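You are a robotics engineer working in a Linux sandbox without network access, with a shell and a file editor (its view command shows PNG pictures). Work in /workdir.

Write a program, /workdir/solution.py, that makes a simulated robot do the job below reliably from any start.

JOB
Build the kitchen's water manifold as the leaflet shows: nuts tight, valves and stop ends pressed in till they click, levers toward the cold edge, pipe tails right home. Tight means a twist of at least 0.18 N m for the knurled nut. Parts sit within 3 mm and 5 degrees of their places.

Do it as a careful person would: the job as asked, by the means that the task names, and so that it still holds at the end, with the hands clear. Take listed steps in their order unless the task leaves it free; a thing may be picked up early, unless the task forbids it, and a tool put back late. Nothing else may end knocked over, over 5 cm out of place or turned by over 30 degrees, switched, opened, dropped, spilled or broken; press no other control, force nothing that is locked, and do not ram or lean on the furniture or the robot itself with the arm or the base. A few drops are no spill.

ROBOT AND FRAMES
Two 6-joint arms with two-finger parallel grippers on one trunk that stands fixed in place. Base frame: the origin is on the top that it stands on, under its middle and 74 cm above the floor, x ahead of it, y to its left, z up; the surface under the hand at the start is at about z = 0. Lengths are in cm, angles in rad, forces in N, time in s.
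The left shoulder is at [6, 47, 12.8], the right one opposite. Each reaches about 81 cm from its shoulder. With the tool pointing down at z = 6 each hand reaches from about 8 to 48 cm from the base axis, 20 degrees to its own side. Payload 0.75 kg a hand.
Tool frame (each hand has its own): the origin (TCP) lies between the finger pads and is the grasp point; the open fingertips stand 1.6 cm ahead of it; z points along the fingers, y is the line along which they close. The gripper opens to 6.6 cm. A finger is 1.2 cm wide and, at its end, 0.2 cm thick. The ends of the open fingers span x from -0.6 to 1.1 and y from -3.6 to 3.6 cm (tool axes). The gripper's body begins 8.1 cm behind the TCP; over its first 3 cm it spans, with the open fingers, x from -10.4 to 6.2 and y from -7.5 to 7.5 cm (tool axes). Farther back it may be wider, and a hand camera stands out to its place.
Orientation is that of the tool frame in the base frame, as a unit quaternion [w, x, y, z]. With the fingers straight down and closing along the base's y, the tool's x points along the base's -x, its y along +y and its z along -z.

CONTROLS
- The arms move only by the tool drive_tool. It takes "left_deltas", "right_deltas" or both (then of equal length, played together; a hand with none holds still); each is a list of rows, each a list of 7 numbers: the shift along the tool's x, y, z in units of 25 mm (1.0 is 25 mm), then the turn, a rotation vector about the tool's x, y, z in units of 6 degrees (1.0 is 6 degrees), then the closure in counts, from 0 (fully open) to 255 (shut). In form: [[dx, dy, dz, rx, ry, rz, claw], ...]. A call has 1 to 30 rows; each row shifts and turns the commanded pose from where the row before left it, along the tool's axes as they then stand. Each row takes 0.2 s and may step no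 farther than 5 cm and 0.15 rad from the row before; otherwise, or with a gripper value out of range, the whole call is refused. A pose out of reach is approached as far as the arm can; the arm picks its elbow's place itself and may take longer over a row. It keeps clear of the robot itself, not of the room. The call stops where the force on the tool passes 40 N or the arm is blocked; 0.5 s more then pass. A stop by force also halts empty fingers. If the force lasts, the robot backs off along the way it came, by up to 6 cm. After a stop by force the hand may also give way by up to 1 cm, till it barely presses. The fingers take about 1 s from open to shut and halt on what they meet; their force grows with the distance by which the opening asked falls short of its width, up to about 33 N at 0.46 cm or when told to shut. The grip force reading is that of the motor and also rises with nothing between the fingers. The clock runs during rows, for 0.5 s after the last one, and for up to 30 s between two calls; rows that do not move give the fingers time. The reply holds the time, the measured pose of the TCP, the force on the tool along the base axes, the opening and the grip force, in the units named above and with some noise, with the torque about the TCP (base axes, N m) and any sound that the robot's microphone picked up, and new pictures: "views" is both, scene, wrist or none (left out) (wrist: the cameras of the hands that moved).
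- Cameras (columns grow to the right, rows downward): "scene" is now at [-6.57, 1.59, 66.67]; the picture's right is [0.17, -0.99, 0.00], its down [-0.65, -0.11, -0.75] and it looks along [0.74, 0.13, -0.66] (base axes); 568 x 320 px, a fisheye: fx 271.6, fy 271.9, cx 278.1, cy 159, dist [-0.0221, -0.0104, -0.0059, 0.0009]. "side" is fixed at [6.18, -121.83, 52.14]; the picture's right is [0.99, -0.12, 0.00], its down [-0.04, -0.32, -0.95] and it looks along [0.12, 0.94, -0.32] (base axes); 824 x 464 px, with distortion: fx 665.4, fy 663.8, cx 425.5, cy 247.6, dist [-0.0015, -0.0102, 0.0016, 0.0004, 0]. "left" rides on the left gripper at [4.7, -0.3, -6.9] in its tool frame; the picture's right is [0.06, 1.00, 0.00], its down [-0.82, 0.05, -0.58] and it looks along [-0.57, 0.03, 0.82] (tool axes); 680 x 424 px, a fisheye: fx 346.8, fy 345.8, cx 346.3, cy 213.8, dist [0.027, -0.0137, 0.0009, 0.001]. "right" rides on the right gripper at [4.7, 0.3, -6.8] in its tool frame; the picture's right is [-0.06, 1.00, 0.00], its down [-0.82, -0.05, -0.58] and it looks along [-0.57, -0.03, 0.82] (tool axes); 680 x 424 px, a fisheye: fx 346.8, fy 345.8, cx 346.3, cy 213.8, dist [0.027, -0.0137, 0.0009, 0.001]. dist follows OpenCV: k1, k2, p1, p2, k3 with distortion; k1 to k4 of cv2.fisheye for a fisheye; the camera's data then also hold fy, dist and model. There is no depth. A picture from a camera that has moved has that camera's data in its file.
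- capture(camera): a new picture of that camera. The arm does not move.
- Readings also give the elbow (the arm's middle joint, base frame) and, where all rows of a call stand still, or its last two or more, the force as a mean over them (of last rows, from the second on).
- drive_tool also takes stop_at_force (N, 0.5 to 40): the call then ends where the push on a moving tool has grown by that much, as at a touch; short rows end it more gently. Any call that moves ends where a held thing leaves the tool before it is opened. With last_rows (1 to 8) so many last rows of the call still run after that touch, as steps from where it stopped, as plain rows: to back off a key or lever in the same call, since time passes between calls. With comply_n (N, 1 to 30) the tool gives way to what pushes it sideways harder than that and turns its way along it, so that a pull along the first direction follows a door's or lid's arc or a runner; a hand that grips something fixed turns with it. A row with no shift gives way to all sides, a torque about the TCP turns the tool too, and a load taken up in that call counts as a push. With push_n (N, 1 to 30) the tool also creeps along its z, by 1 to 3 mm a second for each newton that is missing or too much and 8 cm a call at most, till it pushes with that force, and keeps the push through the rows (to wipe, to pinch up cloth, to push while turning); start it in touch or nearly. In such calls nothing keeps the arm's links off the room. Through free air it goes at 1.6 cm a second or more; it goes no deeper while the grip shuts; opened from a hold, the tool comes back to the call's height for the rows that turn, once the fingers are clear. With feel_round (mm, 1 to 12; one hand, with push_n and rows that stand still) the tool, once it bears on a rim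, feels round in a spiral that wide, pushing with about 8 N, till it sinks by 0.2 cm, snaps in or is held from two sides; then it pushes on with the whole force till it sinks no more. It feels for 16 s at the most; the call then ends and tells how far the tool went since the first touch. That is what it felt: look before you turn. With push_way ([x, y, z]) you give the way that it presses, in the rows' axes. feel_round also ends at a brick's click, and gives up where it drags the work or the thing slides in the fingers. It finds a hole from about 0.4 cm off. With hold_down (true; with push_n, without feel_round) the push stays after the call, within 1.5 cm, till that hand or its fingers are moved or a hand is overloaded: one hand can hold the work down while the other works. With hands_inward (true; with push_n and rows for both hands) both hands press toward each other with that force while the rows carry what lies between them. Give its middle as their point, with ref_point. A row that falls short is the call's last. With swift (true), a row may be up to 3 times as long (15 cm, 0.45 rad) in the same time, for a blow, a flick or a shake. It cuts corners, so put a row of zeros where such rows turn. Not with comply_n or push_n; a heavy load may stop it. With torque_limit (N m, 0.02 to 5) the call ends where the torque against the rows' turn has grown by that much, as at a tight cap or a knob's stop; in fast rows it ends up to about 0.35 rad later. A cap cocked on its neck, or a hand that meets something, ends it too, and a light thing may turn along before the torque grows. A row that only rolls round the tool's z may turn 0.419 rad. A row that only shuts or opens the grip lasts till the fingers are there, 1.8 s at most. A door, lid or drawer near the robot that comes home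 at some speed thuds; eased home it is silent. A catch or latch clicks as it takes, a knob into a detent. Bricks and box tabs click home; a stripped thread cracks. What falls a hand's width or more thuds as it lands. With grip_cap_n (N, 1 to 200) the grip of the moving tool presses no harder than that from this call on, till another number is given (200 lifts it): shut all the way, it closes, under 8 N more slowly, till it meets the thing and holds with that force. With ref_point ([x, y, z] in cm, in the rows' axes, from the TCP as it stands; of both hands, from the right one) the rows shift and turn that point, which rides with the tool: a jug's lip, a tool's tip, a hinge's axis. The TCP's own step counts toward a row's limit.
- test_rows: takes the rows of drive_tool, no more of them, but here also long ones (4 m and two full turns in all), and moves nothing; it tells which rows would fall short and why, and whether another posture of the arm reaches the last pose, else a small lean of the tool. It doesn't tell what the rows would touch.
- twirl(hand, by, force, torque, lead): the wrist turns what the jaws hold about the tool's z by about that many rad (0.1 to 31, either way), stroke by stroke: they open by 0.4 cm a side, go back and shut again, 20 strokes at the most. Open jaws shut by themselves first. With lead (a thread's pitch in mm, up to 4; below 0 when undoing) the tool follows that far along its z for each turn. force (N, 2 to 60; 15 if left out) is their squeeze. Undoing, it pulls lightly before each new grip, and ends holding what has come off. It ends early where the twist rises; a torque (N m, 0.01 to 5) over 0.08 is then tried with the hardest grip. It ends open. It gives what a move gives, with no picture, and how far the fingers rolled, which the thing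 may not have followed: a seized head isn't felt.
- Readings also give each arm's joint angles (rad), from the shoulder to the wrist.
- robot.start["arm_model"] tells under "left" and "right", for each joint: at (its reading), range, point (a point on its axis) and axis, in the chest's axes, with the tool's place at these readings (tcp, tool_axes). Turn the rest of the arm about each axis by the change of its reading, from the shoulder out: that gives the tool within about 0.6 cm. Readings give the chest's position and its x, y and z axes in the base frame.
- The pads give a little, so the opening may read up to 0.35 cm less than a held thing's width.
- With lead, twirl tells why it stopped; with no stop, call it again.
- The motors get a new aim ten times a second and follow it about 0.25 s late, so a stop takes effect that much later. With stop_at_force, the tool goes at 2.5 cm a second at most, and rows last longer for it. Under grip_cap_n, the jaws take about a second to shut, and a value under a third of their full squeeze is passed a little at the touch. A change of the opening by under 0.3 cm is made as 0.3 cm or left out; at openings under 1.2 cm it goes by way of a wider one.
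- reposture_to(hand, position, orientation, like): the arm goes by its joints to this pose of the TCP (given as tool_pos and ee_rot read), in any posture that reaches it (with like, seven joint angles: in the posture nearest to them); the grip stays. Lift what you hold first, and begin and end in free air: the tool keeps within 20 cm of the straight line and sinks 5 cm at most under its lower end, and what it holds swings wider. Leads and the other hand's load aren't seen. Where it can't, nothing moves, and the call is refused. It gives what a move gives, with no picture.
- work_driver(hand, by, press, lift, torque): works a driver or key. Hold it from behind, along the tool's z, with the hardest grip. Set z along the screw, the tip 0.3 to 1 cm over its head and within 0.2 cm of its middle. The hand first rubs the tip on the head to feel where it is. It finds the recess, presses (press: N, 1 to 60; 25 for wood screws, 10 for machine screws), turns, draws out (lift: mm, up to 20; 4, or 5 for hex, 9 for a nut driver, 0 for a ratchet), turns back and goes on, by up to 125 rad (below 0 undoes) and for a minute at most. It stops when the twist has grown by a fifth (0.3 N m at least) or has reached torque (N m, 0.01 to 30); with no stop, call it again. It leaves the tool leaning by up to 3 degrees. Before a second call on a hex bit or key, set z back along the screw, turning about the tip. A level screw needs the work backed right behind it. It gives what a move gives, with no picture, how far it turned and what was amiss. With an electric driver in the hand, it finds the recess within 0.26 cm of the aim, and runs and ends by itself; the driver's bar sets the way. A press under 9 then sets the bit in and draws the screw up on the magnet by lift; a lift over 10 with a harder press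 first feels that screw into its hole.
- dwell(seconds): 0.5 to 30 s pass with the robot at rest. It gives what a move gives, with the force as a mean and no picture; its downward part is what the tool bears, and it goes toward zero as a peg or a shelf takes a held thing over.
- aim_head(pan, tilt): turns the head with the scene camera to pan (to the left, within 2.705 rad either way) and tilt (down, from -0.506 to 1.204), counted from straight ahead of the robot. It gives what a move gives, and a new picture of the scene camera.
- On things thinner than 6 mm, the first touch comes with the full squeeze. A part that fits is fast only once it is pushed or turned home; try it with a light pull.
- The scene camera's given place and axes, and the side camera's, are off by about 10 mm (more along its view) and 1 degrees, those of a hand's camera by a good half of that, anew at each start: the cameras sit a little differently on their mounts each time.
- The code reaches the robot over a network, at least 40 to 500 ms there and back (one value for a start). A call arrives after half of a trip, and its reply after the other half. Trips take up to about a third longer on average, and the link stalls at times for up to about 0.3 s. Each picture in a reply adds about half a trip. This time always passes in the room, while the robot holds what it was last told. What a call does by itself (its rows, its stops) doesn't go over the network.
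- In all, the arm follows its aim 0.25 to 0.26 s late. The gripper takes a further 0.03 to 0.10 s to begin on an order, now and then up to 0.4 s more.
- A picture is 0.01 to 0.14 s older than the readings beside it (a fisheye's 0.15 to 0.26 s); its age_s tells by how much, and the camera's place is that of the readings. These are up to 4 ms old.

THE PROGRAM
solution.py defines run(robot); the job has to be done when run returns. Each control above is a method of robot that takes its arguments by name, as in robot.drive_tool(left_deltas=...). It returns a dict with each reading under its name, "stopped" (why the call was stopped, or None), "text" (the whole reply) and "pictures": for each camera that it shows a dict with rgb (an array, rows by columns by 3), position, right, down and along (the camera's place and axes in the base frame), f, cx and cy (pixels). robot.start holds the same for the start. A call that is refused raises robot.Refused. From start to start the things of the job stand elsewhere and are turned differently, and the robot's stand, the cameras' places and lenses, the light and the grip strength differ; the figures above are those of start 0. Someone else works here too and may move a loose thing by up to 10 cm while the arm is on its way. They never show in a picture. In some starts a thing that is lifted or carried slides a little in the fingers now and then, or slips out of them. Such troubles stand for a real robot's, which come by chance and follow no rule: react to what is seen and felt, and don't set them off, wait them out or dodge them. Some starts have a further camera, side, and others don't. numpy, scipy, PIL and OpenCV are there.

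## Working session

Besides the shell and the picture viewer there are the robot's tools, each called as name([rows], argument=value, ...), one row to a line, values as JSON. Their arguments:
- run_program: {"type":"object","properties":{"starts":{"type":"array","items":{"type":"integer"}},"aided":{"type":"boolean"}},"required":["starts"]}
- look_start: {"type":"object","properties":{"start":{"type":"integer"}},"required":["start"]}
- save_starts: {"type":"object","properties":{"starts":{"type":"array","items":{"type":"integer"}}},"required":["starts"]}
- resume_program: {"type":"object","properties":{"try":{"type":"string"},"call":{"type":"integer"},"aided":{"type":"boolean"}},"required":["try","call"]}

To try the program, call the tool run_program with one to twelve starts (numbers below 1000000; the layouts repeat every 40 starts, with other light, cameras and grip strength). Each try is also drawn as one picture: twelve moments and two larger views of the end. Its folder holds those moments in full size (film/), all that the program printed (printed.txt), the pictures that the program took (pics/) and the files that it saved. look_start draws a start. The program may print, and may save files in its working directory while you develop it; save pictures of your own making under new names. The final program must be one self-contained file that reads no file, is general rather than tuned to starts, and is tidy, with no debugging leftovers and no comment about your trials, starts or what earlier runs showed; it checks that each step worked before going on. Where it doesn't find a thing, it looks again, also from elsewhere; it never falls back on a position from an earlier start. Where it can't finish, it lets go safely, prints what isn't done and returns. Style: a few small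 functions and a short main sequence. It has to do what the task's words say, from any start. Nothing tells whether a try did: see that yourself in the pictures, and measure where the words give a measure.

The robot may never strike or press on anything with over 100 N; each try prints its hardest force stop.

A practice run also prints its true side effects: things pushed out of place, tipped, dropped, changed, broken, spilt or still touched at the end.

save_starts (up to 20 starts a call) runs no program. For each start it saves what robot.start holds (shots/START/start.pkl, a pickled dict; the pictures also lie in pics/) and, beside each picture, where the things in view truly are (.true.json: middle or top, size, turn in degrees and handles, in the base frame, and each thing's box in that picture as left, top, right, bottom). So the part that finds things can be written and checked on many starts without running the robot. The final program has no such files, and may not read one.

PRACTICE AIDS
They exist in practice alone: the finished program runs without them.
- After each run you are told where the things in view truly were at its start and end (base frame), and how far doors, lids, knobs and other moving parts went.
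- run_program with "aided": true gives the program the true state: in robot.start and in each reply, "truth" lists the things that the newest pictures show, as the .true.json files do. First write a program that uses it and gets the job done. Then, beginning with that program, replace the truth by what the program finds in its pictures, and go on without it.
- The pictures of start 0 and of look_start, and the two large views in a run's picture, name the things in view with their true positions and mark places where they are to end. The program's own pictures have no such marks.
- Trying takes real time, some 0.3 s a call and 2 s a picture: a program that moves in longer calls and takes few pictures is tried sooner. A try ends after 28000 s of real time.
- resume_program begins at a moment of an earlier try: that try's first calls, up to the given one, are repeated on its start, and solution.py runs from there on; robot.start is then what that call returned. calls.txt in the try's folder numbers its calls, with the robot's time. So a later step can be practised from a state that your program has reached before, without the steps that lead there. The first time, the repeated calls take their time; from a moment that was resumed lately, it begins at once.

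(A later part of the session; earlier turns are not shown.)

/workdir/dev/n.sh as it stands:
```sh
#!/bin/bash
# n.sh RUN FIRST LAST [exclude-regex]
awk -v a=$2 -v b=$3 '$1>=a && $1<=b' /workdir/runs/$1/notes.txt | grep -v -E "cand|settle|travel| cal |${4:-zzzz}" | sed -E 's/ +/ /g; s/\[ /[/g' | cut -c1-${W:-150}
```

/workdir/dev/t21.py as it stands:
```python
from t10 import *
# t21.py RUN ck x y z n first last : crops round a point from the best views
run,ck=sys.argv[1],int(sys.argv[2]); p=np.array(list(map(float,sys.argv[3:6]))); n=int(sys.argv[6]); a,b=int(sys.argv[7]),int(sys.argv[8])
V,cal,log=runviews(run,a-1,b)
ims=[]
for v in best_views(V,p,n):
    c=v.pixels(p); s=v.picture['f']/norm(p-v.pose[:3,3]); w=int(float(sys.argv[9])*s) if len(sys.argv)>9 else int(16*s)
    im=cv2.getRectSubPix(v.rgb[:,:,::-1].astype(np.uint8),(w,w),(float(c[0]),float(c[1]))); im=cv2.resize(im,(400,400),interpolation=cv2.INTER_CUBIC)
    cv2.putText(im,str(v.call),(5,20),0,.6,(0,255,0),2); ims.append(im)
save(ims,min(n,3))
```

run_program(starts=[168,165,169,175,176,178,179,181,182,183,191,194])

```text
start 168: the program ran to its end; ended at 2151 s after 1184 calls; force stops 0; side effects: none; picture: runs/031_start168/film.png
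truly, at the start (base frame, cm): manifold wall plate middle [27.0, 8.0, 2.7], turned -90.0 degrees; hot manifold middle [27.5, 40.1, 3.4], turned -90.0 degrees; cold manifold middle [20.7, 40.1, 3.4], turned -90.0 degrees; pipe tail middle [26.5, -27.9, 4.3], turned 180.0 degrees; pipe tail middle [26.5, -33.3, 4.3], turned 180.0 degrees; pipe tail middle [32.9, -11.7, 4.3], turned 180.0 degrees; pipe tail middle [32.9, -17.1, 4.3], turned 180.0 degrees; pipe tail middle [32.9, -22.5, 4.3], turned 180.0 degrees; pipe tail middle [32.9, -27.9, 4.3], turned 180.0 degrees; bridge clamp middle [33.2, 44.5, 1.5], turned -75.0 degrees; bridge clamp middle [42.1, 54.9, 0.7], turned 127.0 degrees; red stem valve middle [15.1, -3.0, 1.1], turned -176.0 degrees; red stem valve middle [19.5, -17.1, 4.2], turned -90.0 degrees; red stem valve middle [19.5, -22.5, 4.2], turned -90.0 degrees; stop end middle [20.1, -27.9, 2.7], turned 180.0 degrees; blue stem valve middle [18.8, -38.0, 1.3], turned 90.0 degrees
truly, at the end (base frame, cm): manifold wall plate middle [26.9, 8.1, 2.7], turned -91.0 degrees; hot manifold middle [30.9, 9.6, 3.5], turned -91.0 degrees; cold manifold middle [22.9, 9.7, 3.5], turned -91.0 degrees; pipe tail middle [30.8, 10.1, 11.8], turned 139.0 degrees; pipe tail middle [22.9, 5.5, 11.8], turned 110.0 degrees; pipe tail middle [30.9, 15.2, 11.8], turned -179.0 degrees; pipe tail middle [22.9, 10.3, 11.8], turned -162.0 degrees; pipe tail middle [30.9, 5.4, 11.8], turned 4.0 degrees; pipe tail middle [22.9, 15.1, 11.8], turned 175.0 degrees; bridge clamp middle [26.7, -2.8, 3.8], turned -1.0 degrees; bridge clamp middle [27.1, 18.9, 3.8], turned 174.0 degrees; red stem valve middle [30.3, 5.5, 7.3], turned -90.0 degrees; red stem valve middle [30.4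, 15.2, 7.3], turned -91.0 degrees; red stem valve middle [30.3, 10.3, 7.3], turned -91.0 degrees; stop end middle [22.8, 0.9, 5.8], turned -155.0 degrees; blue stem valve middle [22.3, 5.6, 7.3], turned -92.0 degrees
Trying again: the fingers missed the nut
The manifold is built.
calls 1184 cpu 324

start 165: the program ran to its end; ended at 2314 s after 1269 calls; force stops 1, the hardest at 40 N; side effects: none; picture: runs/031_start165/film.png
truly, at the start (base frame, cm): manifold wall plate middle [22.9, 4.5, 2.7], turned -19.0 degrees; hot manifold middle [32.1, 34.6, 3.4], turned 91.0 degrees; cold manifold middle [24.8, 40.7, 3.3], turned -82.0 degrees; pipe tail middle [31.5, -32.9, 4.3], turned -180.0 degrees; pipe tail middle [31.5, -38.3, 4.3], turned -180.0 degrees; pipe tail middle [37.9, -16.7, 4.3], turned -180.0 degrees; pipe tail middle [37.9, -22.1, 4.3], turned -180.0 degrees; pipe tail middle [37.9, -27.5, 4.3], turned -180.0 degrees; pipe tail middle [37.9, -32.9, 4.3], turned -180.0 degrees; bridge clamp middle [39.5, 41.1, 1.5], turned -90.0 degrees; bridge clamp middle [44.9, 41.1, 1.5], turned -90.0 degrees; red stem valve middle [24.5, -16.7, 4.2], turned -90.0 degrees; red stem valve middle [24.5, -22.1, 4.2], turned -90.0 degrees; red stem valve middle [24.5, -27.5, 4.2], turned -90.0 degrees; stop end middle [25.1, -32.9, 2.7], turned -180.0 degrees; blue stem valve middle [26.2, -44.2, 1.4], turned 79.0 degrees
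truly, at the end (base frame, cm): manifold wall plate middle [23.0, 4.6, 2.7], turned -19.0 degrees; hot manifold middle [22.8, 8.8, 3.6], turned -19.0 degrees; cold manifold middle [20.2, 1.3, 3.5], turned -19.0 degrees; pipe tail middle [26.6, 7.6, 11.8], turned -134.0 degrees; pipe tail middle [19.5, 1.4, 11.8], turned -120.0 degrees; pipe tail middle [24.1, -0.1, 11.8], turned -156.0 degrees; pipe tail middle [15.0, 3.1, 11.8], turned -155.0 degrees; pipe tail middle [22.1, 9.0, 11.8], turned -35.0 degrees; pipe tail middle [17.5, 10.6, 11.8], turned -143.0 degrees; bridge clamp middle [33.3, 1.1, 3.8], turned -108.0 degrees; bridge clamp middle [12.8, 8.0, 3.8], turned -109.0 degrees; red stem valve middle [17.3, 10.1, 7.3], turned -20.0 degrees; red stem valve middle [26.4, 7.0, 7.3], turned -20.0 degrees; red stem valve middle [21.9, 8.5, 7.3], turned -18.0 degrees; stop end middle [28.6, -1.6, 5.8], turned 149.0 degrees; blue stem valve middle [19.3, 1.0, 7.3], turned -19.0 degrees
Trying again: the left arm does not get to its place
Trying again: the right arm met something
The manifold is built.
calls 1269 cpu 342

start 169: the program ran to its end; ended at 3185 s after 1677 calls; force stops 0; side effects: none; picture: runs/031_start169/film.png
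truly, at the start (base frame, cm): manifold wall plate middle [21.4, 8.5, 2.7], turned 73.0 degrees; hot manifold middle [27.5, 40.1, 3.4], turned -90.0 degrees; cold manifold middle [20.7, 40.1, 3.4], turned -90.0 degrees; pipe tail middle [26.5, -27.9, 4.3], turned 180.0 degrees; pipe tail middle [26.5, -33.3, 4.3], turned 180.0 degrees; pipe tail middle [32.9, -11.7, 4.3], turned 180.0 degrees; pipe tail middle [32.9, -17.1, 4.3], turned 180.0 degrees; pipe tail middle [32.9, -22.5, 4.3], turned 180.0 degrees; pipe tail middle [32.9, -27.9, 4.3], turned 180.0 degrees; bridge clamp middle [34.5, 46.1, 1.5], turned -90.0 degrees; bridge clamp middle [42.2, 53.5, 1.1], turned -104.0 degrees; red stem valve middle [19.5, -11.7, 4.2], turned -90.0 degrees; red stem valve middle [19.5, -17.1, 4.2], turned -90.0 degrees; red stem valve middle [19.5, -22.5, 4.2], turned -90.0 degrees; stop end middle [20.1, -27.9, 2.7], turned 180.0 degrees; blue stem valve middle [21.9, -42.8, 1.1], turned -120.0 degrees
truly, at the end (base frame, cm): manifold wall plate middle [21.4, 8.5, 2.7], turned 73.0 degrees; hot manifold middle [17.2, 8.1, 3.5], turned 73.0 degrees; cold manifold middle [24.8, 5.8, 3.5], turned 73.0 degrees; pipe tail middle [15.5, 2.8, 11.8], turned -141.0 degrees; pipe tail middle [16.9, 7.3, 11.8], turned -75.0 degrees; pipe tail middle [18.3, 11.8, 11.8], turned -165.0 degrees; pipe tail middle [25.9, 9.6, 11.8], turned -169.0 degrees; pipe tail middle [23.2, 0.5, 11.8], turned -142.0 degrees; pipe tail middle [24.5, 5.0, 11.8], turned -122.0 degrees; bridge clamp middle [24.6, 18.9, 3.8], turned -17.0 degrees; bridge clamp middle [18.1, -1.9, 3.8], turned 162.0 degrees; red stem valve middle [17.4, 7.2, 7.3], turned 73.0 degrees; red stem valve middle [18.9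, 11.8, 7.3], turned 74.0 degrees; red stem valve middle [16.1, 2.7, 7.3], turned 72.0 degrees; stop end middle [19.8, 16.6, 5.8], turned -136.0 degrees; blue stem valve middle [23.7, 0.3, 7.3], turned 73.0 degrees
Trying again: the left arm does not get to its place
Trying again: the nut has slid in the fingers
Trying again: the fingers missed the stop end
Trying again: the fingers missed the stop end
Trying again: the fingers missed the stop end
Trying again: the fingers missed the stop end
Trying again: the fingers missed the stop end
The manifold is built.
calls 1677 cpu 482

start 175: the program ran to its end; ended at 2702 s after 1540 calls; force stops 0; side effects: none; picture: runs/031_start175/film.png
truly, at the start (base frame, cm): manifold wall plate middle [26.4, 7.5, 2.7], turned -94.0 degrees; hot manifold middle [27.5, 40.1, 3.4], turned -90.0 degrees; cold manifold middle [20.7, 40.1, 3.4], turned -90.0 degrees; pipe tail middle [26.5, -27.9, 4.3], turned 180.0 degrees; pipe tail middle [26.5, -33.3, 4.3], turned 180.0 degrees; pipe tail middle [32.9, -11.7, 4.3], turned 180.0 degrees; pipe tail middle [32.9, -17.1, 4.3], turned 180.0 degrees; pipe tail middle [32.9, -22.5, 4.3], turned 180.0 degrees; pipe tail middle [32.9, -27.9, 4.3], turned 180.0 degrees; bridge clamp middle [32.3, 37.8, 1.5], turned -81.0 degrees; bridge clamp middle [42.1, 49.2, 1.1], turned -54.0 degrees; red stem valve middle [19.5, -11.7, 4.2], turned -90.0 degrees; red stem valve middle [19.5, -17.1, 4.2], turned -90.0 degrees; red stem valve middle [19.5, -22.5, 4.2], turned -90.0 degrees; stop end middle [20.1, -27.9, 2.7], turned 180.0 degrees; blue stem valve middle [20.0, -41.4, 1.1], turned 151.0 degrees
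truly, at the end (base frame, cm): manifold wall plate middle [26.4, 7.5, 2.7], turned -94.0 degrees; hot manifold middle [30.5, 8.8, 3.5], turned -93.0 degrees; cold manifold middle [22.6, 9.3, 3.6], turned -94.0 degrees; pipe tail middle [22.8, 14.6, 11.9], turned -75.0 degrees; pipe tail middle [30.5, 9.5, 11.8], turned -74.0 degrees; pipe tail middle [30.8, 14.4, 11.8], turned -172.0 degrees; pipe tail middle [22.5, 9.8, 11.8], turned -163.0 degrees; pipe tail middle [30.3, 4.8, 11.8], turned -1.0 degrees; pipe tail middle [22.3, 5.2, 11.8], turned 69.0 degrees; bridge clamp middle [27.1, 18.3, 3.8], turned -5.0 degrees; bridge clamp middle [25.7, -3.4, 3.8], turned -3.0 degrees; red stem valve middle [30.3, 14.4, 7.3], turned -94.0 degrees; red stem valve middle [29.7, 4.8, 7.3], turned -94.0 degrees; red stem valve middle [30.0, 9.6, 7.3], turned -93.0 degrees; stop end middle [30.0, 0.0, 5.8], turned -168.0 degrees; blue stem valve middle [21.8, 5.3, 7.3], turned -95.0 degrees
Trying again: the red valve has slid in the fingers
Trying again: the right arm does not reach its place
Trying again: the red valve does not go in
Trying again: the red valve does not go in
Trying again: the blue valve has slid in the fingers
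The manifold is built.
calls 1540 cpu 362

start 176: the program ran to its end; ended at 2486 s after 1439 calls; force stops 0; side effects: none; picture: runs/031_start176/film.png
truly, at the start (base frame, cm): manifold wall plate middle [29.1, 0.2, 2.7], turned 164.0 degrees; hot manifold middle [32.5, 35.1, 3.4], turned -90.0 degrees; cold manifold middle [23.8, 38.1, 3.3], turned -105.0 degrees; pipe tail middle [31.5, -32.9, 4.3], turned 180.0 degrees; pipe tail middle [31.5, -38.3, 4.3], turned 180.0 degrees; pipe tail middle [37.9, -16.7, 4.3], turned 180.0 degrees; pipe tail middle [37.9, -22.1, 4.3], turned 180.0 degrees; pipe tail middle [37.9, -27.5, 4.3], turned 180.0 degrees; pipe tail middle [37.9, -32.9, 4.3], turned 180.0 degrees; bridge clamp middle [39.5, 41.1, 1.5], turned -90.0 degrees; bridge clamp middle [44.9, 41.1, 1.5], turned -90.0 degrees; red stem valve middle [24.5, -16.7, 4.2], turned -90.0 degrees; red stem valve middle [24.5, -22.1, 4.2], turned -90.0 degrees; red stem valve middle [24.5, -27.5, 4.2], turned -90.0 degrees; stop end middle [25.1, -32.9, 2.7], turned 180.0 degrees; blue stem valve middle [19.8, -46.9, 1.1], turned -136.0 degrees
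truly, at the end (base frame, cm): manifold wall plate middle [29.0, 0.3, 2.7], turned 164.0 degrees; hot manifold middle [29.5, -3.9, 3.5], turned 164.0 degrees; cold manifold middle [31.7, 3.7, 3.6], turned 164.0 degrees; pipe tail middle [27.8, 4.8, 11.8], turned 176.0 degrees; pipe tail middle [34.8, -5.5, 11.8], turned -145.0 degrees; pipe tail middle [30.2, -4.2, 11.8], turned -159.0 degrees; pipe tail middle [25.6, -2.9, 11.8], turned -141.0 degrees; pipe tail middle [32.3, 3.4, 11.8], turned -157.0 degrees; pipe tail middle [37.0, 2.2, 11.8], turned 12.0 degrees; bridge clamp middle [18.7, 3.3, 3.8], turned -105.0 degrees; bridge clamp middle [39.5, -2.6, 3.8], turned -107.0 degrees; red stem valve middle [30.3, -3.6, 7.3], turned 164.0 degrees; red stem valve middle [35.0, -4.9, 7.3], turned 164.0 degrees; red stem valve middle [25.7, -2.3, 7.3], turned 164.0 degrees; stop end middle [23.2, 6.1, 5.8], turned -32.0 degrees; blue stem valve middle [27.9, 5.4, 7.3], turned 164.0 degrees
Trying again: the hot manifold slipped out of the fingers
Trying again: the fingers do not come round the nut
Trying again: the blue valve has slid in the fingers
The manifold is built.
calls 1439 cpu 363

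start 178: the program ran to its end; ended at 2468 s after 1322 calls; force stops 2, the hardest at 40 N; side effects: none; picture: runs/031_start178/film.png
truly, at the start (base frame, cm): manifold wall plate middle [31.7, 3.5, 2.7], turned -83.0 degrees; hot manifold middle [27.5, 35.1, 3.4], turned -90.0 degrees; cold manifold middle [20.7, 35.1, 3.4], turned -90.0 degrees; pipe tail middle [26.5, -32.9, 4.3], turned 180.0 degrees; pipe tail middle [26.5, -38.3, 4.3], turned 180.0 degrees; pipe tail middle [32.9, -16.7, 4.3], turned 180.0 degrees; pipe tail middle [32.9, -22.1, 4.3], turned 180.0 degrees; pipe tail middle [32.9, -27.5, 4.3], turned 180.0 degrees; pipe tail middle [32.9, -32.9, 4.3], turned 180.0 degrees; bridge clamp middle [34.5, 41.1, 1.5], turned -90.0 degrees; bridge clamp middle [41.3, 47.7, 1.1], turned -81.0 degrees; red stem valve middle [19.5, -16.7, 4.2], turned -90.0 degrees; red stem valve middle [19.5, -22.1, 4.2], turned -90.0 degrees; red stem valve middle [19.5, -27.5, 4.2], turned -90.0 degrees; stop end middle [20.1, -32.9, 2.7], turned 180.0 degrees; blue stem valve middle [22.2, -48.0, 1.1], turned -165.0 degrees
truly, at the end (base frame, cm): manifold wall plate middle [31.6, 3.5, 2.7], turned -84.0 degrees; hot manifold middle [35.5, 5.5, 3.5], turned -84.0 degrees; cold manifold middle [27.5, 4.6, 3.5], turned -84.0 degrees; pipe tail middle [26.9, 9.9, 11.8], turned -99.0 degrees; pipe tail middle [35.9, 1.5, 11.8], turned 63.0 degrees; pipe tail middle [35.2, 6.0, 11.8], turned -154.0 degrees; pipe tail middle [27.4, 5.3, 11.8], turned 61.0 degrees; pipe tail middle [28.0, 0.6, 11.8], turned -149.0 degrees; pipe tail middle [34.7, 10.8, 11.9], turned -176.0 degrees; bridge clamp middle [30.4, 14.2, 3.8], turned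 6.0 degrees; bridge clamp middle [32.8, -7.2, 3.8], turned -174.0 degrees; red stem valve middle [34.8, 6.1, 7.3], turned -82.0 degrees; red stem valve middle [35.4, 1.4, 7.3], turned -84.0 degrees; red stem valve middle [34.2, 10.9, 7.3], turned -86.0 degrees; stop end middle [28.5, -4.2, 5.8], turned -139.0 degrees; blue stem valve middle [27.5, 0.5, 7.3], turned -84.0 degrees
Trying again: the right arm met something
The manifold is built.
calls 1322 cpu 312

start 179: the program ran to its end; ended at 2737 s after 1259 calls; force stops 0; side effects: none; picture: runs/031_start179/film.png
truly, at the start (base frame, cm): manifold wall plate middle [29.1, 3.0, 2.7], turned -18.0 degrees; hot manifold middle [32.5, 35.2, 3.4], turned -90.0 degrees; cold manifold middle [24.7, 39.3, 3.3], turned 86.0 degrees; pipe tail middle [31.2, -32.3, 4.3], turned 177.0 degrees; pipe tail middle [30.9, -37.6, 4.3], turned 177.0 degrees; pipe tail middle [38.4, -16.4, 4.3], turned 177.0 degrees; pipe tail middle [38.1, -21.8, 4.3], turned 177.0 degrees; pipe tail middle [37.9, -27.2, 4.3], turned 177.0 degrees; pipe tail middle [37.6, -32.6, 4.3], turned 177.0 degrees; bridge clamp middle [39.4, 45.4, 1.1], turned -90.0 degrees; bridge clamp middle [42.0, 36.2, 1.5], turned -179.0 degrees; red stem valve middle [25.1, -15.7, 4.2], turned -93.0 degrees; red stem valve middle [24.8, -21.1, 4.2], turned -93.0 degrees; red stem valve middle [24.5, -26.5, 4.2], turned -93.0 degrees; stop end middle [24.8, -31.9, 2.7], turned 177.0 degrees; blue stem valve middle [17.6, -35.7, 1.1], turned 134.0 degrees
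truly, at the end (base frame, cm): manifold wall plate middle [29.0, 3.2, 2.7], turned -17.0 degrees; hot manifold middle [28.6, 7.5, 3.5], turned -17.0 degrees; cold manifold middle [26.3, -0.1, 3.6], turned -17.0 degrees; pipe tail middle [30.2, -1.3, 11.8], turned -152.0 degrees; pipe tail middle [21.0, 1.5, 11.8], turned -129.0 degrees; pipe tail middle [32.5, 6.2, 11.8], turned -176.0 degrees; pipe tail middle [23.3, 8.9, 11.8], turned -152.0 degrees; pipe tail middle [27.9, 7.6, 11.8], turned -161.0 degrees; pipe tail middle [25.6, 0.1, 11.8], turned -128.0 degrees; bridge clamp middle [39.3, 0.2, 3.8], turned 79.0 degrees; bridge clamp middle [18.8, 6.3, 3.8], turned 74.0 degrees; red stem valve middle [32.4, 5.7, 7.3], turned -16.0 degrees; red stem valve middle [27.8, 7.1, 7.3], turned -16.0 degrees; red stem valve middle [23.2, 8.5, 7.3], turned -17.0 degrees; stop end middle [34.8, -2.6, 5.8], turned 157.0 degrees; blue stem valve middle [20.9, 0.9, 7.3], turned -16.0 degrees
Trying again: the fingers missed the nut
Trying again: the left arm does not get to its place
The manifold is built.
calls 1259 cpu 328

start 181: the program ran to its end; ended at 3592 s after 1532 calls; force stops 1, the hardest at 40 N; side effects: none; picture: runs/031_start181/film.png
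truly, at the start (base frame, cm): manifold wall plate middle [30.3, 1.9, 2.7], turned 171.0 degrees; hot manifold middle [32.5, 35.1, 3.4], turned -90.0 degrees; cold manifold middle [23.1, 34.4, 3.4], turned -96.0 degrees; pipe tail middle [31.3, -32.8, 4.3], turned 180.0 degrees; pipe tail middle [31.3, -38.2, 4.3], turned 180.0 degrees; pipe tail middle [37.8, -16.6, 4.3], turned 180.0 degrees; pipe tail middle [37.7, -22.0, 4.3], turned 180.0 degrees; pipe tail middle [37.7, -27.4, 4.3], turned 180.0 degrees; pipe tail middle [37.7, -32.8, 4.3], turned 180.0 degrees; bridge clamp middle [40.6, 44.2, 1.5], turned 91.0 degrees; bridge clamp middle [48.4, 48.9, 0.7], turned 121.0 degrees; red stem valve middle [24.4, -16.6, 4.2], turned -90.0 degrees; red stem valve middle [24.4, -22.0, 4.2], turned -90.0 degrees; red stem valve middle [24.4, -27.4, 4.2], turned -90.0 degrees; stop end middle [24.9, -32.8, 2.7], turned 180.0 degrees; blue stem valve middle [28.4, -49.9, 1.1], turned -128.0 degrees
truly, at the end (base frame, cm): manifold wall plate middle [29.9, 3.0, 2.7], turned 174.0 degrees; hot manifold middle [31.1, -0.9, 3.7], turned 174.0 degrees; cold manifold middle [32.0, 6.7, 3.6], turned 174.0 degrees; pipe tail middle [31.3, -32.8, 4.3], turned 180.0 degrees; pipe tail middle [31.3, -38.2, 4.3], turned 180.0 degrees; pipe tail middle [37.8, -16.6, 4.3], turned 180.0 degrees; pipe tail middle [37.7, -22.0, 4.3], turned 180.0 degrees; pipe tail middle [37.7, -27.4, 4.3], turned 180.0 degrees; pipe tail middle [37.7, -32.8, 4.3], turned 180.0 degrees; bridge clamp middle [40.0, 2.1, 4.0], turned 94.0 degrees; bridge clamp middle [19.1, 4.2, 3.9], turned 92.0 degrees; red stem valve middle [36.6, -0.5, 7.4], turned 173.0 degrees; red stem valve middle [24.4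, -22.0, 4.2], turned -90.0 degrees; red stem valve middle [24.4, -27.4, 4.2], turned -90.0 degrees; stop end middle [24.9, -32.8, 2.7], turned 180.0 degrees; blue stem valve middle [28.0, 7.7, 7.3], turned 175.0 degrees
Trying again: the red valve is not in its seat
Trying again: the red valve is not in its seat
Trying again: the red valve is not in its seat
Trying again: the red valve is not in its seat
Trying again: the red valve is not in its seat
Trying again: the red valve is not in its seat
Trying again: the red valve is not in its seat
Trying again: the red valve is not in its seat
Trying again: the red valve is not in its seat
Not fitted: red valve, red valve, red valve, stop end, stop end, pipe, pipe, pipe, pipe, pipe, pipe
calls 1532 cpu 423

start 182: the program ran to its end; ended at 2230 s after 780 calls; force stops 0; side effects: none; picture: runs/031_start182/film.png
truly, at the start (base frame, cm): manifold wall plate middle [28.6, 3.5, 2.7], turned 154.0 degrees; hot manifold middle [32.5, 35.2, 3.4], turned -90.0 degrees; cold manifold middle [24.6, 34.3, 3.4], turned 104.0 degrees; pipe tail middle [31.5, -32.9, 4.3], turned -180.0 degrees; pipe tail middle [31.5, -38.3, 4.3], turned -180.0 degrees; pipe tail middle [37.9, -16.7, 4.3], turned -180.0 degrees; pipe tail middle [37.9, -22.1, 4.3], turned -180.0 degrees; pipe tail middle [37.9, -27.5, 4.3], turned -180.0 degrees; pipe tail middle [37.9, -32.9, 4.3], turned -180.0 degrees; bridge clamp middle [39.5, 41.1, 1.5], turned -90.0 degrees; bridge clamp middle [44.9, 41.1, 1.5], turned -90.0 degrees; red stem valve middle [24.5, -16.7, 4.2], turned -90.0 degrees; red stem valve middle [24.5, -22.1, 4.2], turned -90.0 degrees; red stem valve middle [24.5, -27.5, 4.2], turned -90.0 degrees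; stop end middle [25.1, -32.9, 2.7], turned -180.0 degrees; blue stem valve middle [27.7, -46.1, 1.1], turned -158.0 degrees
truly, at the end (base frame, cm): manifold wall plate middle [28.5, 3.5, 2.7], turned 154.0 degrees; hot manifold middle [28.2, -0.7, 3.6], turned 154.0 degrees; cold manifold middle [31.8, 6.3, 3.6], turned 154.0 degrees; pipe tail middle [31.3, -33.0, 4.3], turned 180.0 degrees; pipe tail middle [31.2, -38.4, 4.3], turned 180.0 degrees; pipe tail middle [37.7, -16.9, 4.3], turned 180.0 degrees; pipe tail middle [37.8, -22.2, 4.3], turned 180.0 degrees; pipe tail middle [37.7, -27.6, 4.3], turned 180.0 degrees; pipe tail middle [37.7, -33.0, 4.3], turned 180.0 degrees; bridge clamp middle [18.8, 8.1, 3.8], turned -116.0 degrees; bridge clamp middle [38.3, -1.3, 3.8], turned -116.0 degrees; red stem valve middle [24.4, -16.8, 4.2], turned -90.0 degrees; red stem valve middle [24.4, -22.2, 4.2], turned -90.0 degrees; red stem valve middle [24.4, -27.6, 4.2], turned -90.0 degrees; stop end middle [24.8, -33.1, 2.7], turned -180.0 degrees; blue stem valve middle [27.7, -46.1, 1.1], turned -158.0 degrees
Trying again: no nut is to be had
Trying again: the fingers missed the nut
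Trying again: the nut slipped out of the fingers
Trying again: the fingers missed the nut
Trying again: no nut is to be had
Trying again: no nut is to be had
Trying again: the nut has slid in the fingers
Trying again: the left arm does not reach its place
Trying again: no nut is to be had
Not fitted: nut, red valve, red valve, red valve, blue valve, blue valve, blue valve, stop end, stop end, pipe, pipe, pipe, pipe, pipe, pipe
calls 778 cpu 534

start 183: the program ran to its end; ended at 2706 s after 1323 calls; force stops 0; side effects: none; picture: runs/031_start183/film.png
truly, at the start (base frame, cm): manifold wall plate middle [27.4, 6.6, 2.7], turned -92.0 degrees; hot manifold middle [27.4, 43.0, 3.4], turned -100.0 degrees; cold manifold middle [20.7, 40.1, 3.4], turned -90.0 degrees; pipe tail middle [26.5, -27.9, 4.3], turned 180.0 degrees; pipe tail middle [26.5, -33.3, 4.3], turned 180.0 degrees; pipe tail middle [32.9, -11.7, 4.3], turned 180.0 degrees; pipe tail middle [32.9, -17.1, 4.3], turned 180.0 degrees; pipe tail middle [32.9, -22.5, 4.3], turned 180.0 degrees; pipe tail middle [32.9, -27.9, 4.3], turned 180.0 degrees; bridge clamp middle [38.9, 54.9, 1.1], turned 7.0 degrees; bridge clamp middle [39.9, 46.1, 1.5], turned -90.0 degrees; red stem valve middle [19.5, -11.7, 4.2], turned -90.0 degrees; red stem valve middle [19.5, -17.1, 4.2], turned -90.0 degrees; red stem valve middle [19.5, -22.5, 4.2], turned -90.0 degrees; stop end middle [20.1, -27.9, 2.7], turned 180.0 degrees; blue stem valve middle [25.3, -38.4, 1.1], turned 49.0 degrees
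truly, at the end (base frame, cm): manifold wall plate middle [27.3, 6.7, 2.7], turned -92.0 degrees; hot manifold middle [31.3, 8.1, 3.5], turned -92.0 degrees; cold manifold middle [23.3, 8.4, 3.5], turned -93.0 degrees; pipe tail middle [26.5, -27.9, 4.3], turned 180.0 degrees; pipe tail middle [26.5, -33.3, 4.3], turned 180.0 degrees; pipe tail middle [32.9, -11.7, 4.3], turned 180.0 degrees; pipe tail middle [32.9, -17.1, 4.3], turned 180.0 degrees; pipe tail middle [32.9, -22.5, 4.3], turned 180.0 degrees; pipe tail middle [32.9, -27.9, 4.3], turned 180.0 degrees; bridge clamp middle [26.9, -4.1, 3.8], turned -3.0 degrees; bridge clamp middle [27.7, 17.4, 3.8], turned 177.0 degrees; red stem valve middle [31.0, 13.7, 7.4], turned -94.0 degrees; red stem valve middle [30.8, 8.8, 7.3], turned -91.0 degrees; red stem valve middle [30.6, 4.0, 7.3], turned -94.0 degrees; stop end middle [20.1, -27.9, 2.7], turned 180.0 degrees; blue stem valve middle [26.5, 5.7, 3.8], turned -81.0 degrees
Trying again: the red valve does not go in
Trying again: the red valve has slid in the fingers
Trying again: the fingers missed the blue valve
Trying again: the blue valve has slid in the fingers
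Trying again: the blue valve is not in its seat
Trying again: no blue valve is to be had
Trying again: no blue valve is to be had
Trying again: no blue valve is to be had
Trying again: no blue valve is to be had
Trying again: no blue valve is to be had
Trying again: no blue valve is to be had
Not fitted: blue valve, stop end, stop end, pipe, pipe, pipe, pipe, pipe, pipe
calls 1318 cpu 491

start 191: the program ran to its end; ended at 2549 s after 1367 calls; force stops 1, the hardest at 40 N; side effects: none; picture: runs/031_start191/film.png
truly, at the start (base frame, cm): manifold wall plate middle [33.0, -1.0, 2.7], turned 93.0 degrees; hot manifold middle [32.5, 30.2, 3.4], turned -90.0 degrees; cold manifold middle [25.7, 30.2, 3.4], turned -90.0 degrees; pipe tail middle [31.5, -37.9, 4.3], turned -180.0 degrees; pipe tail middle [31.5, -43.3, 4.3], turned -180.0 degrees; pipe tail middle [37.9, -21.7, 4.3], turned -180.0 degrees; pipe tail middle [37.9, -27.1, 4.3], turned -180.0 degrees; pipe tail middle [37.9, -32.5, 4.3], turned -180.0 degrees; pipe tail middle [37.9, -37.9, 4.3], turned -180.0 degrees; bridge clamp middle [39.5, 36.1, 1.5], turned -90.0 degrees; bridge clamp middle [44.9, 44.9, 1.1], turned -88.0 degrees; red stem valve middle [24.5, -21.7, 4.2], turned -90.0 degrees; red stem valve middle [24.5, -27.1, 4.2], turned -90.0 degrees; red stem valve middle [24.5, -32.5, 4.2], turned -90.0 degrees; stop end middle [25.1, -37.9, 2.7], turned -180.0 degrees; blue stem valve middle [30.9, -53.1, 1.1], turned 1.0 degrees
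truly, at the end (base frame, cm): manifold wall plate middle [33.0, -1.0, 2.7], turned 92.0 degrees; hot manifold middle [29.0, -2.7, 3.5], turned 92.0 degrees; cold manifold middle [37.1, -2.5, 3.5], turned 93.0 degrees; pipe tail middle [28.9, 1.3, 11.8], turned -30.0 degrees; pipe tail middle [29.1, -3.5, 11.8], turned -127.0 degrees; pipe tail middle [37.1, -3.2, 11.8], turned 88.0 degrees; pipe tail middle [37.3, -8.0, 11.8], turned -168.0 degrees; pipe tail middle [36.7, 1.5, 11.8], turned -140.0 degrees; pipe tail middle [29.2, -8.3, 11.8], turned -130.0 degrees; bridge clamp middle [32.6, 9.8, 3.8], turned 3.0 degrees; bridge clamp middle [33.4, -11.7, 3.8], turned -178.0 degrees; red stem valve middle [29.8, -8.3, 7.3], turned 91.0 degrees; red stem valve middle [29.4, 1.3, 7.3], turned 93.0 degrees; red stem valve middle [29.6, -3.5, 7.3], turned 90.0 degrees; stop end middle [28.7, 6.1, 5.8], turned 77.0 degrees; blue stem valve middle [37.9, -8.0, 7.3], turned 95.0 degrees
Trying again: the right arm met something
The manifold is built.
calls 1367 cpu 310

start 194: the program ran to its end; ended at 1602 s after 753 calls; force stops 0; side effects: none; picture: runs/031_start194/film.png
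truly, at the start (base frame, cm): manifold wall plate middle [31.6, 1.0, 2.7], turned -9.0 degrees; hot manifold middle [32.5, 35.1, 3.4], turned -90.0 degrees; cold manifold middle [28.4, 39.6, 3.3], turned 90.0 degrees; pipe tail middle [31.5, -32.9, 4.3], turned 180.0 degrees; pipe tail middle [31.5, -38.3, 4.3], turned 180.0 degrees; pipe tail middle [37.9, -16.7, 4.3], turned 180.0 degrees; pipe tail middle [37.9, -22.1, 4.3], turned 180.0 degrees; pipe tail middle [37.9, -27.5, 4.3], turned 180.0 degrees; pipe tail middle [37.9, -32.9, 4.3], turned 180.0 degrees; bridge clamp middle [39.8, 49.5, 1.1], turned -55.0 degrees; bridge clamp middle [47.1, 37.4, 1.1], turned 147.0 degrees; red stem valve middle [24.5, -16.7, 4.2], turned -90.0 degrees; red stem valve middle [24.5, -22.1, 4.2], turned -90.0 degrees; red stem valve middle [24.5, -27.5, 4.2], turned -90.0 degrees; stop end middle [25.1, -32.9, 2.7], turned 180.0 degrees; blue stem valve middle [25.4, -49.0, 1.1], turned -28.0 degrees
truly, at the end (base frame, cm): manifold wall plate middle [31.6, 1.5, 2.7], turned -7.0 degrees; hot manifold middle [30.5, 5.6, 3.6], turned -7.0 degrees; cold manifold middle [29.4, -2.2, 3.6], turned -7.0 degrees; pipe tail middle [31.5, -32.9, 4.3], turned 180.0 degrees; pipe tail middle [31.5, -38.3, 4.3], turned 180.0 degrees; pipe tail middle [37.9, -16.7, 4.3], turned 180.0 degrees; pipe tail middle [37.9, -22.1, 4.3], turned 180.0 degrees; pipe tail middle [37.9, -27.5, 4.3], turned 180.0 degrees; pipe tail middle [37.9, -32.9, 4.3], turned 180.0 degrees; bridge clamp middle [20.9, 2.8, 3.8], turned -98.0 degrees; bridge clamp middle [42.2, 0.0, 3.8], turned 82.0 degrees; red stem valve middle [24.5, -16.7, 4.2], turned -90.0 degrees; red stem valve middle [24.5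, -22.1, 4.2], turned -90.0 degrees; red stem valve middle [24.5, -27.5, 4.2], turned -90.0 degrees; stop end middle [25.1, -32.9, 2.7], turned 180.0 degrees; blue stem valve middle [25.4, -49.0, 1.1], turned -28.0 degrees
Trying again: the cold manifold has slid in the fingers
Trying again: the left arm does not get to its place
Trying again: the nut has slid in the fingers
Trying again: the nut has slid in the fingers
Trying again: the nut is not where it was
Trying again: the nut is out of reach
Trying again: the nut is out of reach
Trying again: the nut is out of reach
Trying again: the nut is out of reach
Trying again: the nut is out of reach
Not fitted: nut, nut, red valve, red valve, red valve, blue valve, blue valve, blue valve, stop end, stop end, pipe, pipe, pipe, pipe, pipe, pipe
calls 753 cpu 337
```

```bash
cd /workdir; grep -E "RESULT|MISHAP|^[0-9]+ plan|SURVEY|STOP" runs/031_start181/notes.txt | sed -E 's/ +/ /g; s/\[ /[/g' | cut -c1-130 | head -60
```

```text
66 SURVEY missing {}
66 plan cold manifold 0.14 left lean 0.0 [31.3 5.51 1.4 ] False
104 RESULT cold manifold 0 -4.0 0.9 214 [0.31 -0.12 -0.07 0.03 0.02 -0.05]
104 plan hot manifold 0.65 left lean 8.32 [29.85 -2.29 1.42] False
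150 RESULT hot manifold 0 4.0 0.97 218 [0.24 0.1 0.01 -0.01 0.01 0.01]
150 plan clamp 0.62 left lean 7.57 [41.17 -0.2 3.16] False
175 RESULT clamp -10.8 0 0.77 65 [-0.01 -0.09 -0.1 0.09 0.03 -0.1 ]
175 plan clamp 0.05 left lean 0.37 [20.02 3.28 3.13] False
215 RESULT clamp 10.8 0 0.89 52 [-0.01 -0.13 0.05 -0.1 0.02 -0.11]
215 plan nut 0.39 left lean 6.08 [41.33 -0.22 4.52] False
350 STOP stopped in row 30 (left hand): the torque grew by the amount asked; th [41.21 0.31 6.33]
365 STOP stopped in row 3 (left hand): the torque grew by the amount asked; the [41.23 -0.04 6.67]
386 RESULT nut -10.8 0 0.64 45 [-0.1 0.24 0.26 -0.06 0.01 0.04]
386 plan nut 0.02 left lean 0.32 [19.87 3.36 4.43] False
498 STOP stopped in row 15 (left hand): the torque grew by the amount asked; th [19.08 4.09 6.53]
513 STOP stopped in row 8 (left hand): the torque grew by the amount asked; the [18.75 3.43 6.67]
536 STOP stopped in row 9 (left hand): the torque grew by the amount asked; the [18.79 3.58 6.43]
571 STOP stopped in row 13 (left hand): the torque grew by the amount asked; th [19.05 4.01 6.67]
589 STOP stopped in row 10 (left hand): the torque grew by the amount asked; th [18.61 3.56 6.51]
608 STOP stopped in row 6 (left hand): the torque grew by the amount asked; the [19.98 4.11 6.38]
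643 STOP stopped in row 6 (left hand): the torque grew by the amount asked; the [19.39 3.7 6.6 ]
685 STOP stopped in row 3 (left hand): the torque grew by the amount asked; the [19.5 3.4 6.61]
706 RESULT nut 10.8 0 0.66 45 [-0.09 0.02 0.1 0.22 -0.07 0.29]
706 plan blue valve 1.4 right lean 16.32 [38.18 5.69 4.34] False
750 RESULT blue valve -7.2 -4.0 0.76 106 [-1.16 0.18 -1.35 -0.05 0.19 0.15]
755 RESULT blue valve -7.2 -4.0 0.8 123 [-1.81 0.36 0.12 -0.04 0.04 0.19]
755 plan blue valve 0.99 right lean 15.89 [33.19 6.32 4.18] False
787 RESULT blue valve -2.4 -4.0 0.69 118 [0.63 -0.55 -0.27 0.1 0.09 0.13]
792 RESULT blue valve -2.4 -4.0 0.81 127 [0.6 -0.21 -2.32 0.01 0. 0.22]
792 plan blue valve 3.1 right lean 42.62 [32. 0. 22.] True
820 plan blue valve 0.05 left lean 0.69 [28.46 6.89 4.13] False
872 RESULT blue valve 2.4 -4.0 0.75 96 [0.76 -0.94 31.66 -0.01 0.1 0.16]
876 RESULT blue valve 2.4 -4.0 0.79 119 [0.19 -1.11 30.73 0.01 0.01 0.22]
876 plan blue valve 0.05 left lean 0.44 [28.45 6.92 4.12] False
894 RESULT blue valve 2.4 -4.0 0.71 101 [-0.19 -0.13 0.36 0.01 -0.06 0.28]
897 RESULT blue valve 2.4 -4.0 0.8 131 [-0.23 -0.24 1.59 0.01 -0.05 0.25]
897 plan red valve 0.07 right lean 0.56 [37.02 -2.2 4.2 ] False
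943 MISHAP the red valve is not in its seat
986 SURVEY missing {}
986 plan red valve 0.29 right lean 7.62 [36.98 -2.25 4.21] False
1011 RESULT red valve -7.2 4.0 0.82 104 [0.41 0.88 -0.6 0.18 -0.33 1.02]
1028 MISHAP the red valve is not in its seat
1071 SURVEY missing {}
1071 plan red valve 0.47 right lean 7.91 [37.08 -2.13 4.15] False
1096 RESULT red valve -7.2 4.0 0.8 105 [3.05 0.26 9.17 0.12 -0.51 0.99]
1115 STOP stopped in row 2 (right hand): the force on the tool passed its limit [37.8 -1.3 12.64]
1120 MISHAP the red valve is not in its seat
1163 SURVEY missing {}
1163 plan red valve 0.95 right lean 8.55 [37.13 -2.18 3.98] False
1190 MISHAP the red valve is not in its seat
1233 SURVEY missing {}
1233 plan red valve 0.56 right lean 8.5 [37.12 -2.26 4.16] False
1256 RESULT red valve -7.2 4.0 0.85 108 [2.58 0.59 0.75 0.25 -0.46 0.9 ]
1269 MISHAP the red valve is not in its seat
1312 SURVEY missing {}
1312 plan red valve 0.94 right lean 8.25 [37.16 -2.12 4.19] False
1330 MISHAP the red valve is not in its seat
1374 SURVEY missing {}
1374 plan red valve 1.0 right lean 16.24 [37.13 -2.19 4.16] False
1393 RESULT red valve -7.2 4.0 0.5 114 [1.28 0.15 -0.7 0.15 -0.46 0.68]
```

```bash
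cd /workdir; W=135 dev/n.sh 031_start181 395 706 "lower|held|mouth|pull|checkpoint" | grep -v flank | head -50; W=135 dev/n.sh 031_start181 897 943
```

```text
398 locate plate 0.71 317 [-0.13 -0.02 -0.14 -0.02 -0.12 -0.02] [-0.02 -0.11]
400 locate plate 0.83 360 [-0.4 0.31 -0.17 0.02 -0.09 -0.07] [0.02 -0.08]
434 stroke [-0.5 0.09 -0.15] 0.06 2.31 False 5.6
464 stroke [0.07 0.01 -0.12] 0.03 2.25 False 5.61
472 stroke [0.07 0.09 -0.2 ] 0.07 2.25 False 5.59
498 STOP stopped in row 15 (left hand): the torque grew by the amount asked; th [19.08 4.09 6.53]
498 stroke [-0.8 0.51 -0.08] -0.06 2.27 True 1.64
513 STOP stopped in row 8 (left hand): the torque grew by the amount asked; the [18.75 3.43 6.67]
513 stroke [-1.13 -0.14 0.06] -0.08 1.93 True 0.92
536 STOP stopped in row 9 (left hand): the torque grew by the amount asked; the [18.79 3.58 6.43]
536 stroke [-1.09 0. -0.18] -0.05 1.99 True 1.01
571 STOP stopped in row 13 (left hand): the torque grew by the amount asked; th [19.05 4.01 6.67]
571 stroke [-0.83 0.43 0.06] -0.07 2.27 True 1.48
589 STOP stopped in row 10 (left hand): the torque grew by the amount asked; th [18.61 3.56 6.51]
589 stroke [-1.27 -0.01 -0.1 ] -0.05 1.89 True 1.1
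608 STOP stopped in row 6 (left hand): the torque grew by the amount asked; the [19.98 4.11 6.38]
608 stroke [0.1 0.54 -0.23] -0.08 2.31 True 4.47
636 stroke [-0.03 0.16 -0.04] 0.13 2.31 False 5.6
643 STOP stopped in row 6 (left hand): the torque grew by the amount asked; the [19.39 3.7 6.6 ]
643 stroke [-0.49 0.12 -0.01] -0.15 2.31 True 0.57
659 twists [0. 0. 0.12 0.21 0.2 0.2 0.22 0.25 0.22 0.24 0.22 0.24 0.24 0.26 0.25 0.26 0.26 0.32] 2.31
685 STOP stopped in row 3 (left hand): the torque grew by the amount asked; the [19.5 3.4 6.61]
685 stroke [-0.38 -0.18 0. ] -0.24 2.25 True 0.11
701 twists [0. 0. 0.11 0.19 0.29 0.32 0.31 0.32 0.31 0.34 0.33 -0.01 0.15 0.27 0.3 0.33 0.13 0.2 ] 2.16
706 locate plate 0.48 521 [0. -0.09 1.99 0.16 -0.69 0.08] [0.12 -0.67]
706 RESULT nut 10.8 0 0.66 45 [-0.09 0.02 0.1 0.22 -0.07 0.29]
706 plan blue valve 1.4 right lean 16.32 [38.18 5.69 4.34] False
897 locate plate 0.71 914 [0.17 -0.01 -0.1 0.01 0.01 0.01] [0.01 0.01]
897 lever 0.76 0.74
897 RESULT blue valve 2.4 -4.0 0.8 131 [-0.23 -0.24 1.59 0.01 -0.05 0.25]
897 checkpoint 9 t=1956 cpu=158
897 plan red valve 0.07 right lean 0.56 [37.02 -2.2 4.2 ] False
902 spot red valve 0.83 110 [-0.2 -0.1 0.05 -0.03 -0.01 0.11]
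902 lever 0.65 0.09
906 gripped 2.46 [0.11 -0.2 0.02 0.05 0.05 -0.05] [0.19 -0.06 0.02 0.08 0.01 0.06]
909 held 0.72 199 [-0.11 -0.36 0.07 -0.01 -0.01 0.06]
909 lever 0.33 0.34
909 locate plate 0.51 394 [-0.07 0.04 -0.03 0.05 0.03 0.01] [0.05 0.03]
909 mouth 0.86 32 [-0. 0.56 -0. ]
911 held 0.73 194 [-0.01 -0. 0.69 -0.05 0.02 0.06]
911 lever 0.65 0.34
911 locate plate 0.52 530 [-0.1 0.06 0.15 0.03 0.04 -0.06] [0.03 0.04]
911 mouth 0.75 15 [-0. -0.03 0. ]
922 lower 0.0 [0.01 0.17 -0.04 0.06 0.01 1.59] [11.8 17.3 3.9] 
923 lower 0.0 [-0.61 0.47 0.08 0.04 -0.12 1.44] [4.4 6.8 -1.1] 
924 lower 0.0 [-0.61 0.47 0.08 0.05 -0.11 1.47] [4.7 6.7 1.5] 
925 lower 0.0 [-0.71 0.52 0.08 0.01 -0.16 1.4 ] [9.3 11.9 5.9] 
926 lower 0.0 [-0.87 0.73 -0.06 -0.09 -0.16 1.14] [10.5 14. 9.2] 
927 lower 0.0 [-1.07 0.83 -0.05 -0.08 -0.16 1.1 ] [8.7 12.2 11.9] 
928 lower 8.0 [-1.07 0.83 -0.15 -0.08 -0.17 1.09] [0.3 0.1 11.5] 
929 lower 12.0 [-1.07 0.83 -0.14 -0.03 -0.19 0.81] [3.7 6.3 13.7] 
930 lower 12.0 [-1.07 0.83 -0.14 -0.03 -0.19 0.8 ] [-2.3 -3.3 13.2] 
931 held 0.7 202 [1.31 -0.46 -0.74 0.01 0.02 -0.02]
931 lever 0.54 0.29
932 poke 19.0 [0. 0.14 0.81] [-2.1 -3.9 14. ] False held
933 poke 22.0 [0. 0.14 0.8 ] [6.6 9.6 25.7] False held
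934 poke 25.0 [-0.01 0.15 0.79] [7.4 10. 28.4] False held
935 poke 28.0 [-0.03 0.15 0.77] [-5.5 -6.7 21.3] False held
936 poke 31.0 [-0.05 0.18 0.76] [2.4 3.5 26. ] False held
937 poke 34.0 [-0.07 0.18 0.68] [2.8 4.9 27.7] False held
938 poke 37.0 [-0.1 0.19 0.64] [2.7 4.4 30.5] False held
939 poke 40.0 [-0.14 0.22 0.5 ] [6. 10.1 34. ] False held
943 locate plate 0.48 495 [-0.01 0.06 -0.01 -0.05 -0.01 0.04] [-0.04 -0.01]
943 MISHAP the red valve is not in its seat
943 checkpoint 9 t=2045 cpu=169
```

```bash
cd /workdir/dev; cat t6.py; timeout 100 python t21.py 031_start181 986 35 0 5 6 944 1163 16
```

```text
from lib import *
V,cal,log=runviews(sys.argv[1],0); calls=[int(a) for a in sys.argv[3:]]; f=float(sys.argv[2])
V=[v for v in V if v.call in calls]
ims=[cv2.resize(v.rgb[:,:,::-1].astype(np.uint8),None,fx=f,fy=f,interpolation=cv2.INTER_AREA) for v in V]
for v,im in zip(V,ims): cv2.putText(im,str(v.call),(5,20),0,.6,(0,255,0),2)
save(ims,3 if f<.8 else 2)
```

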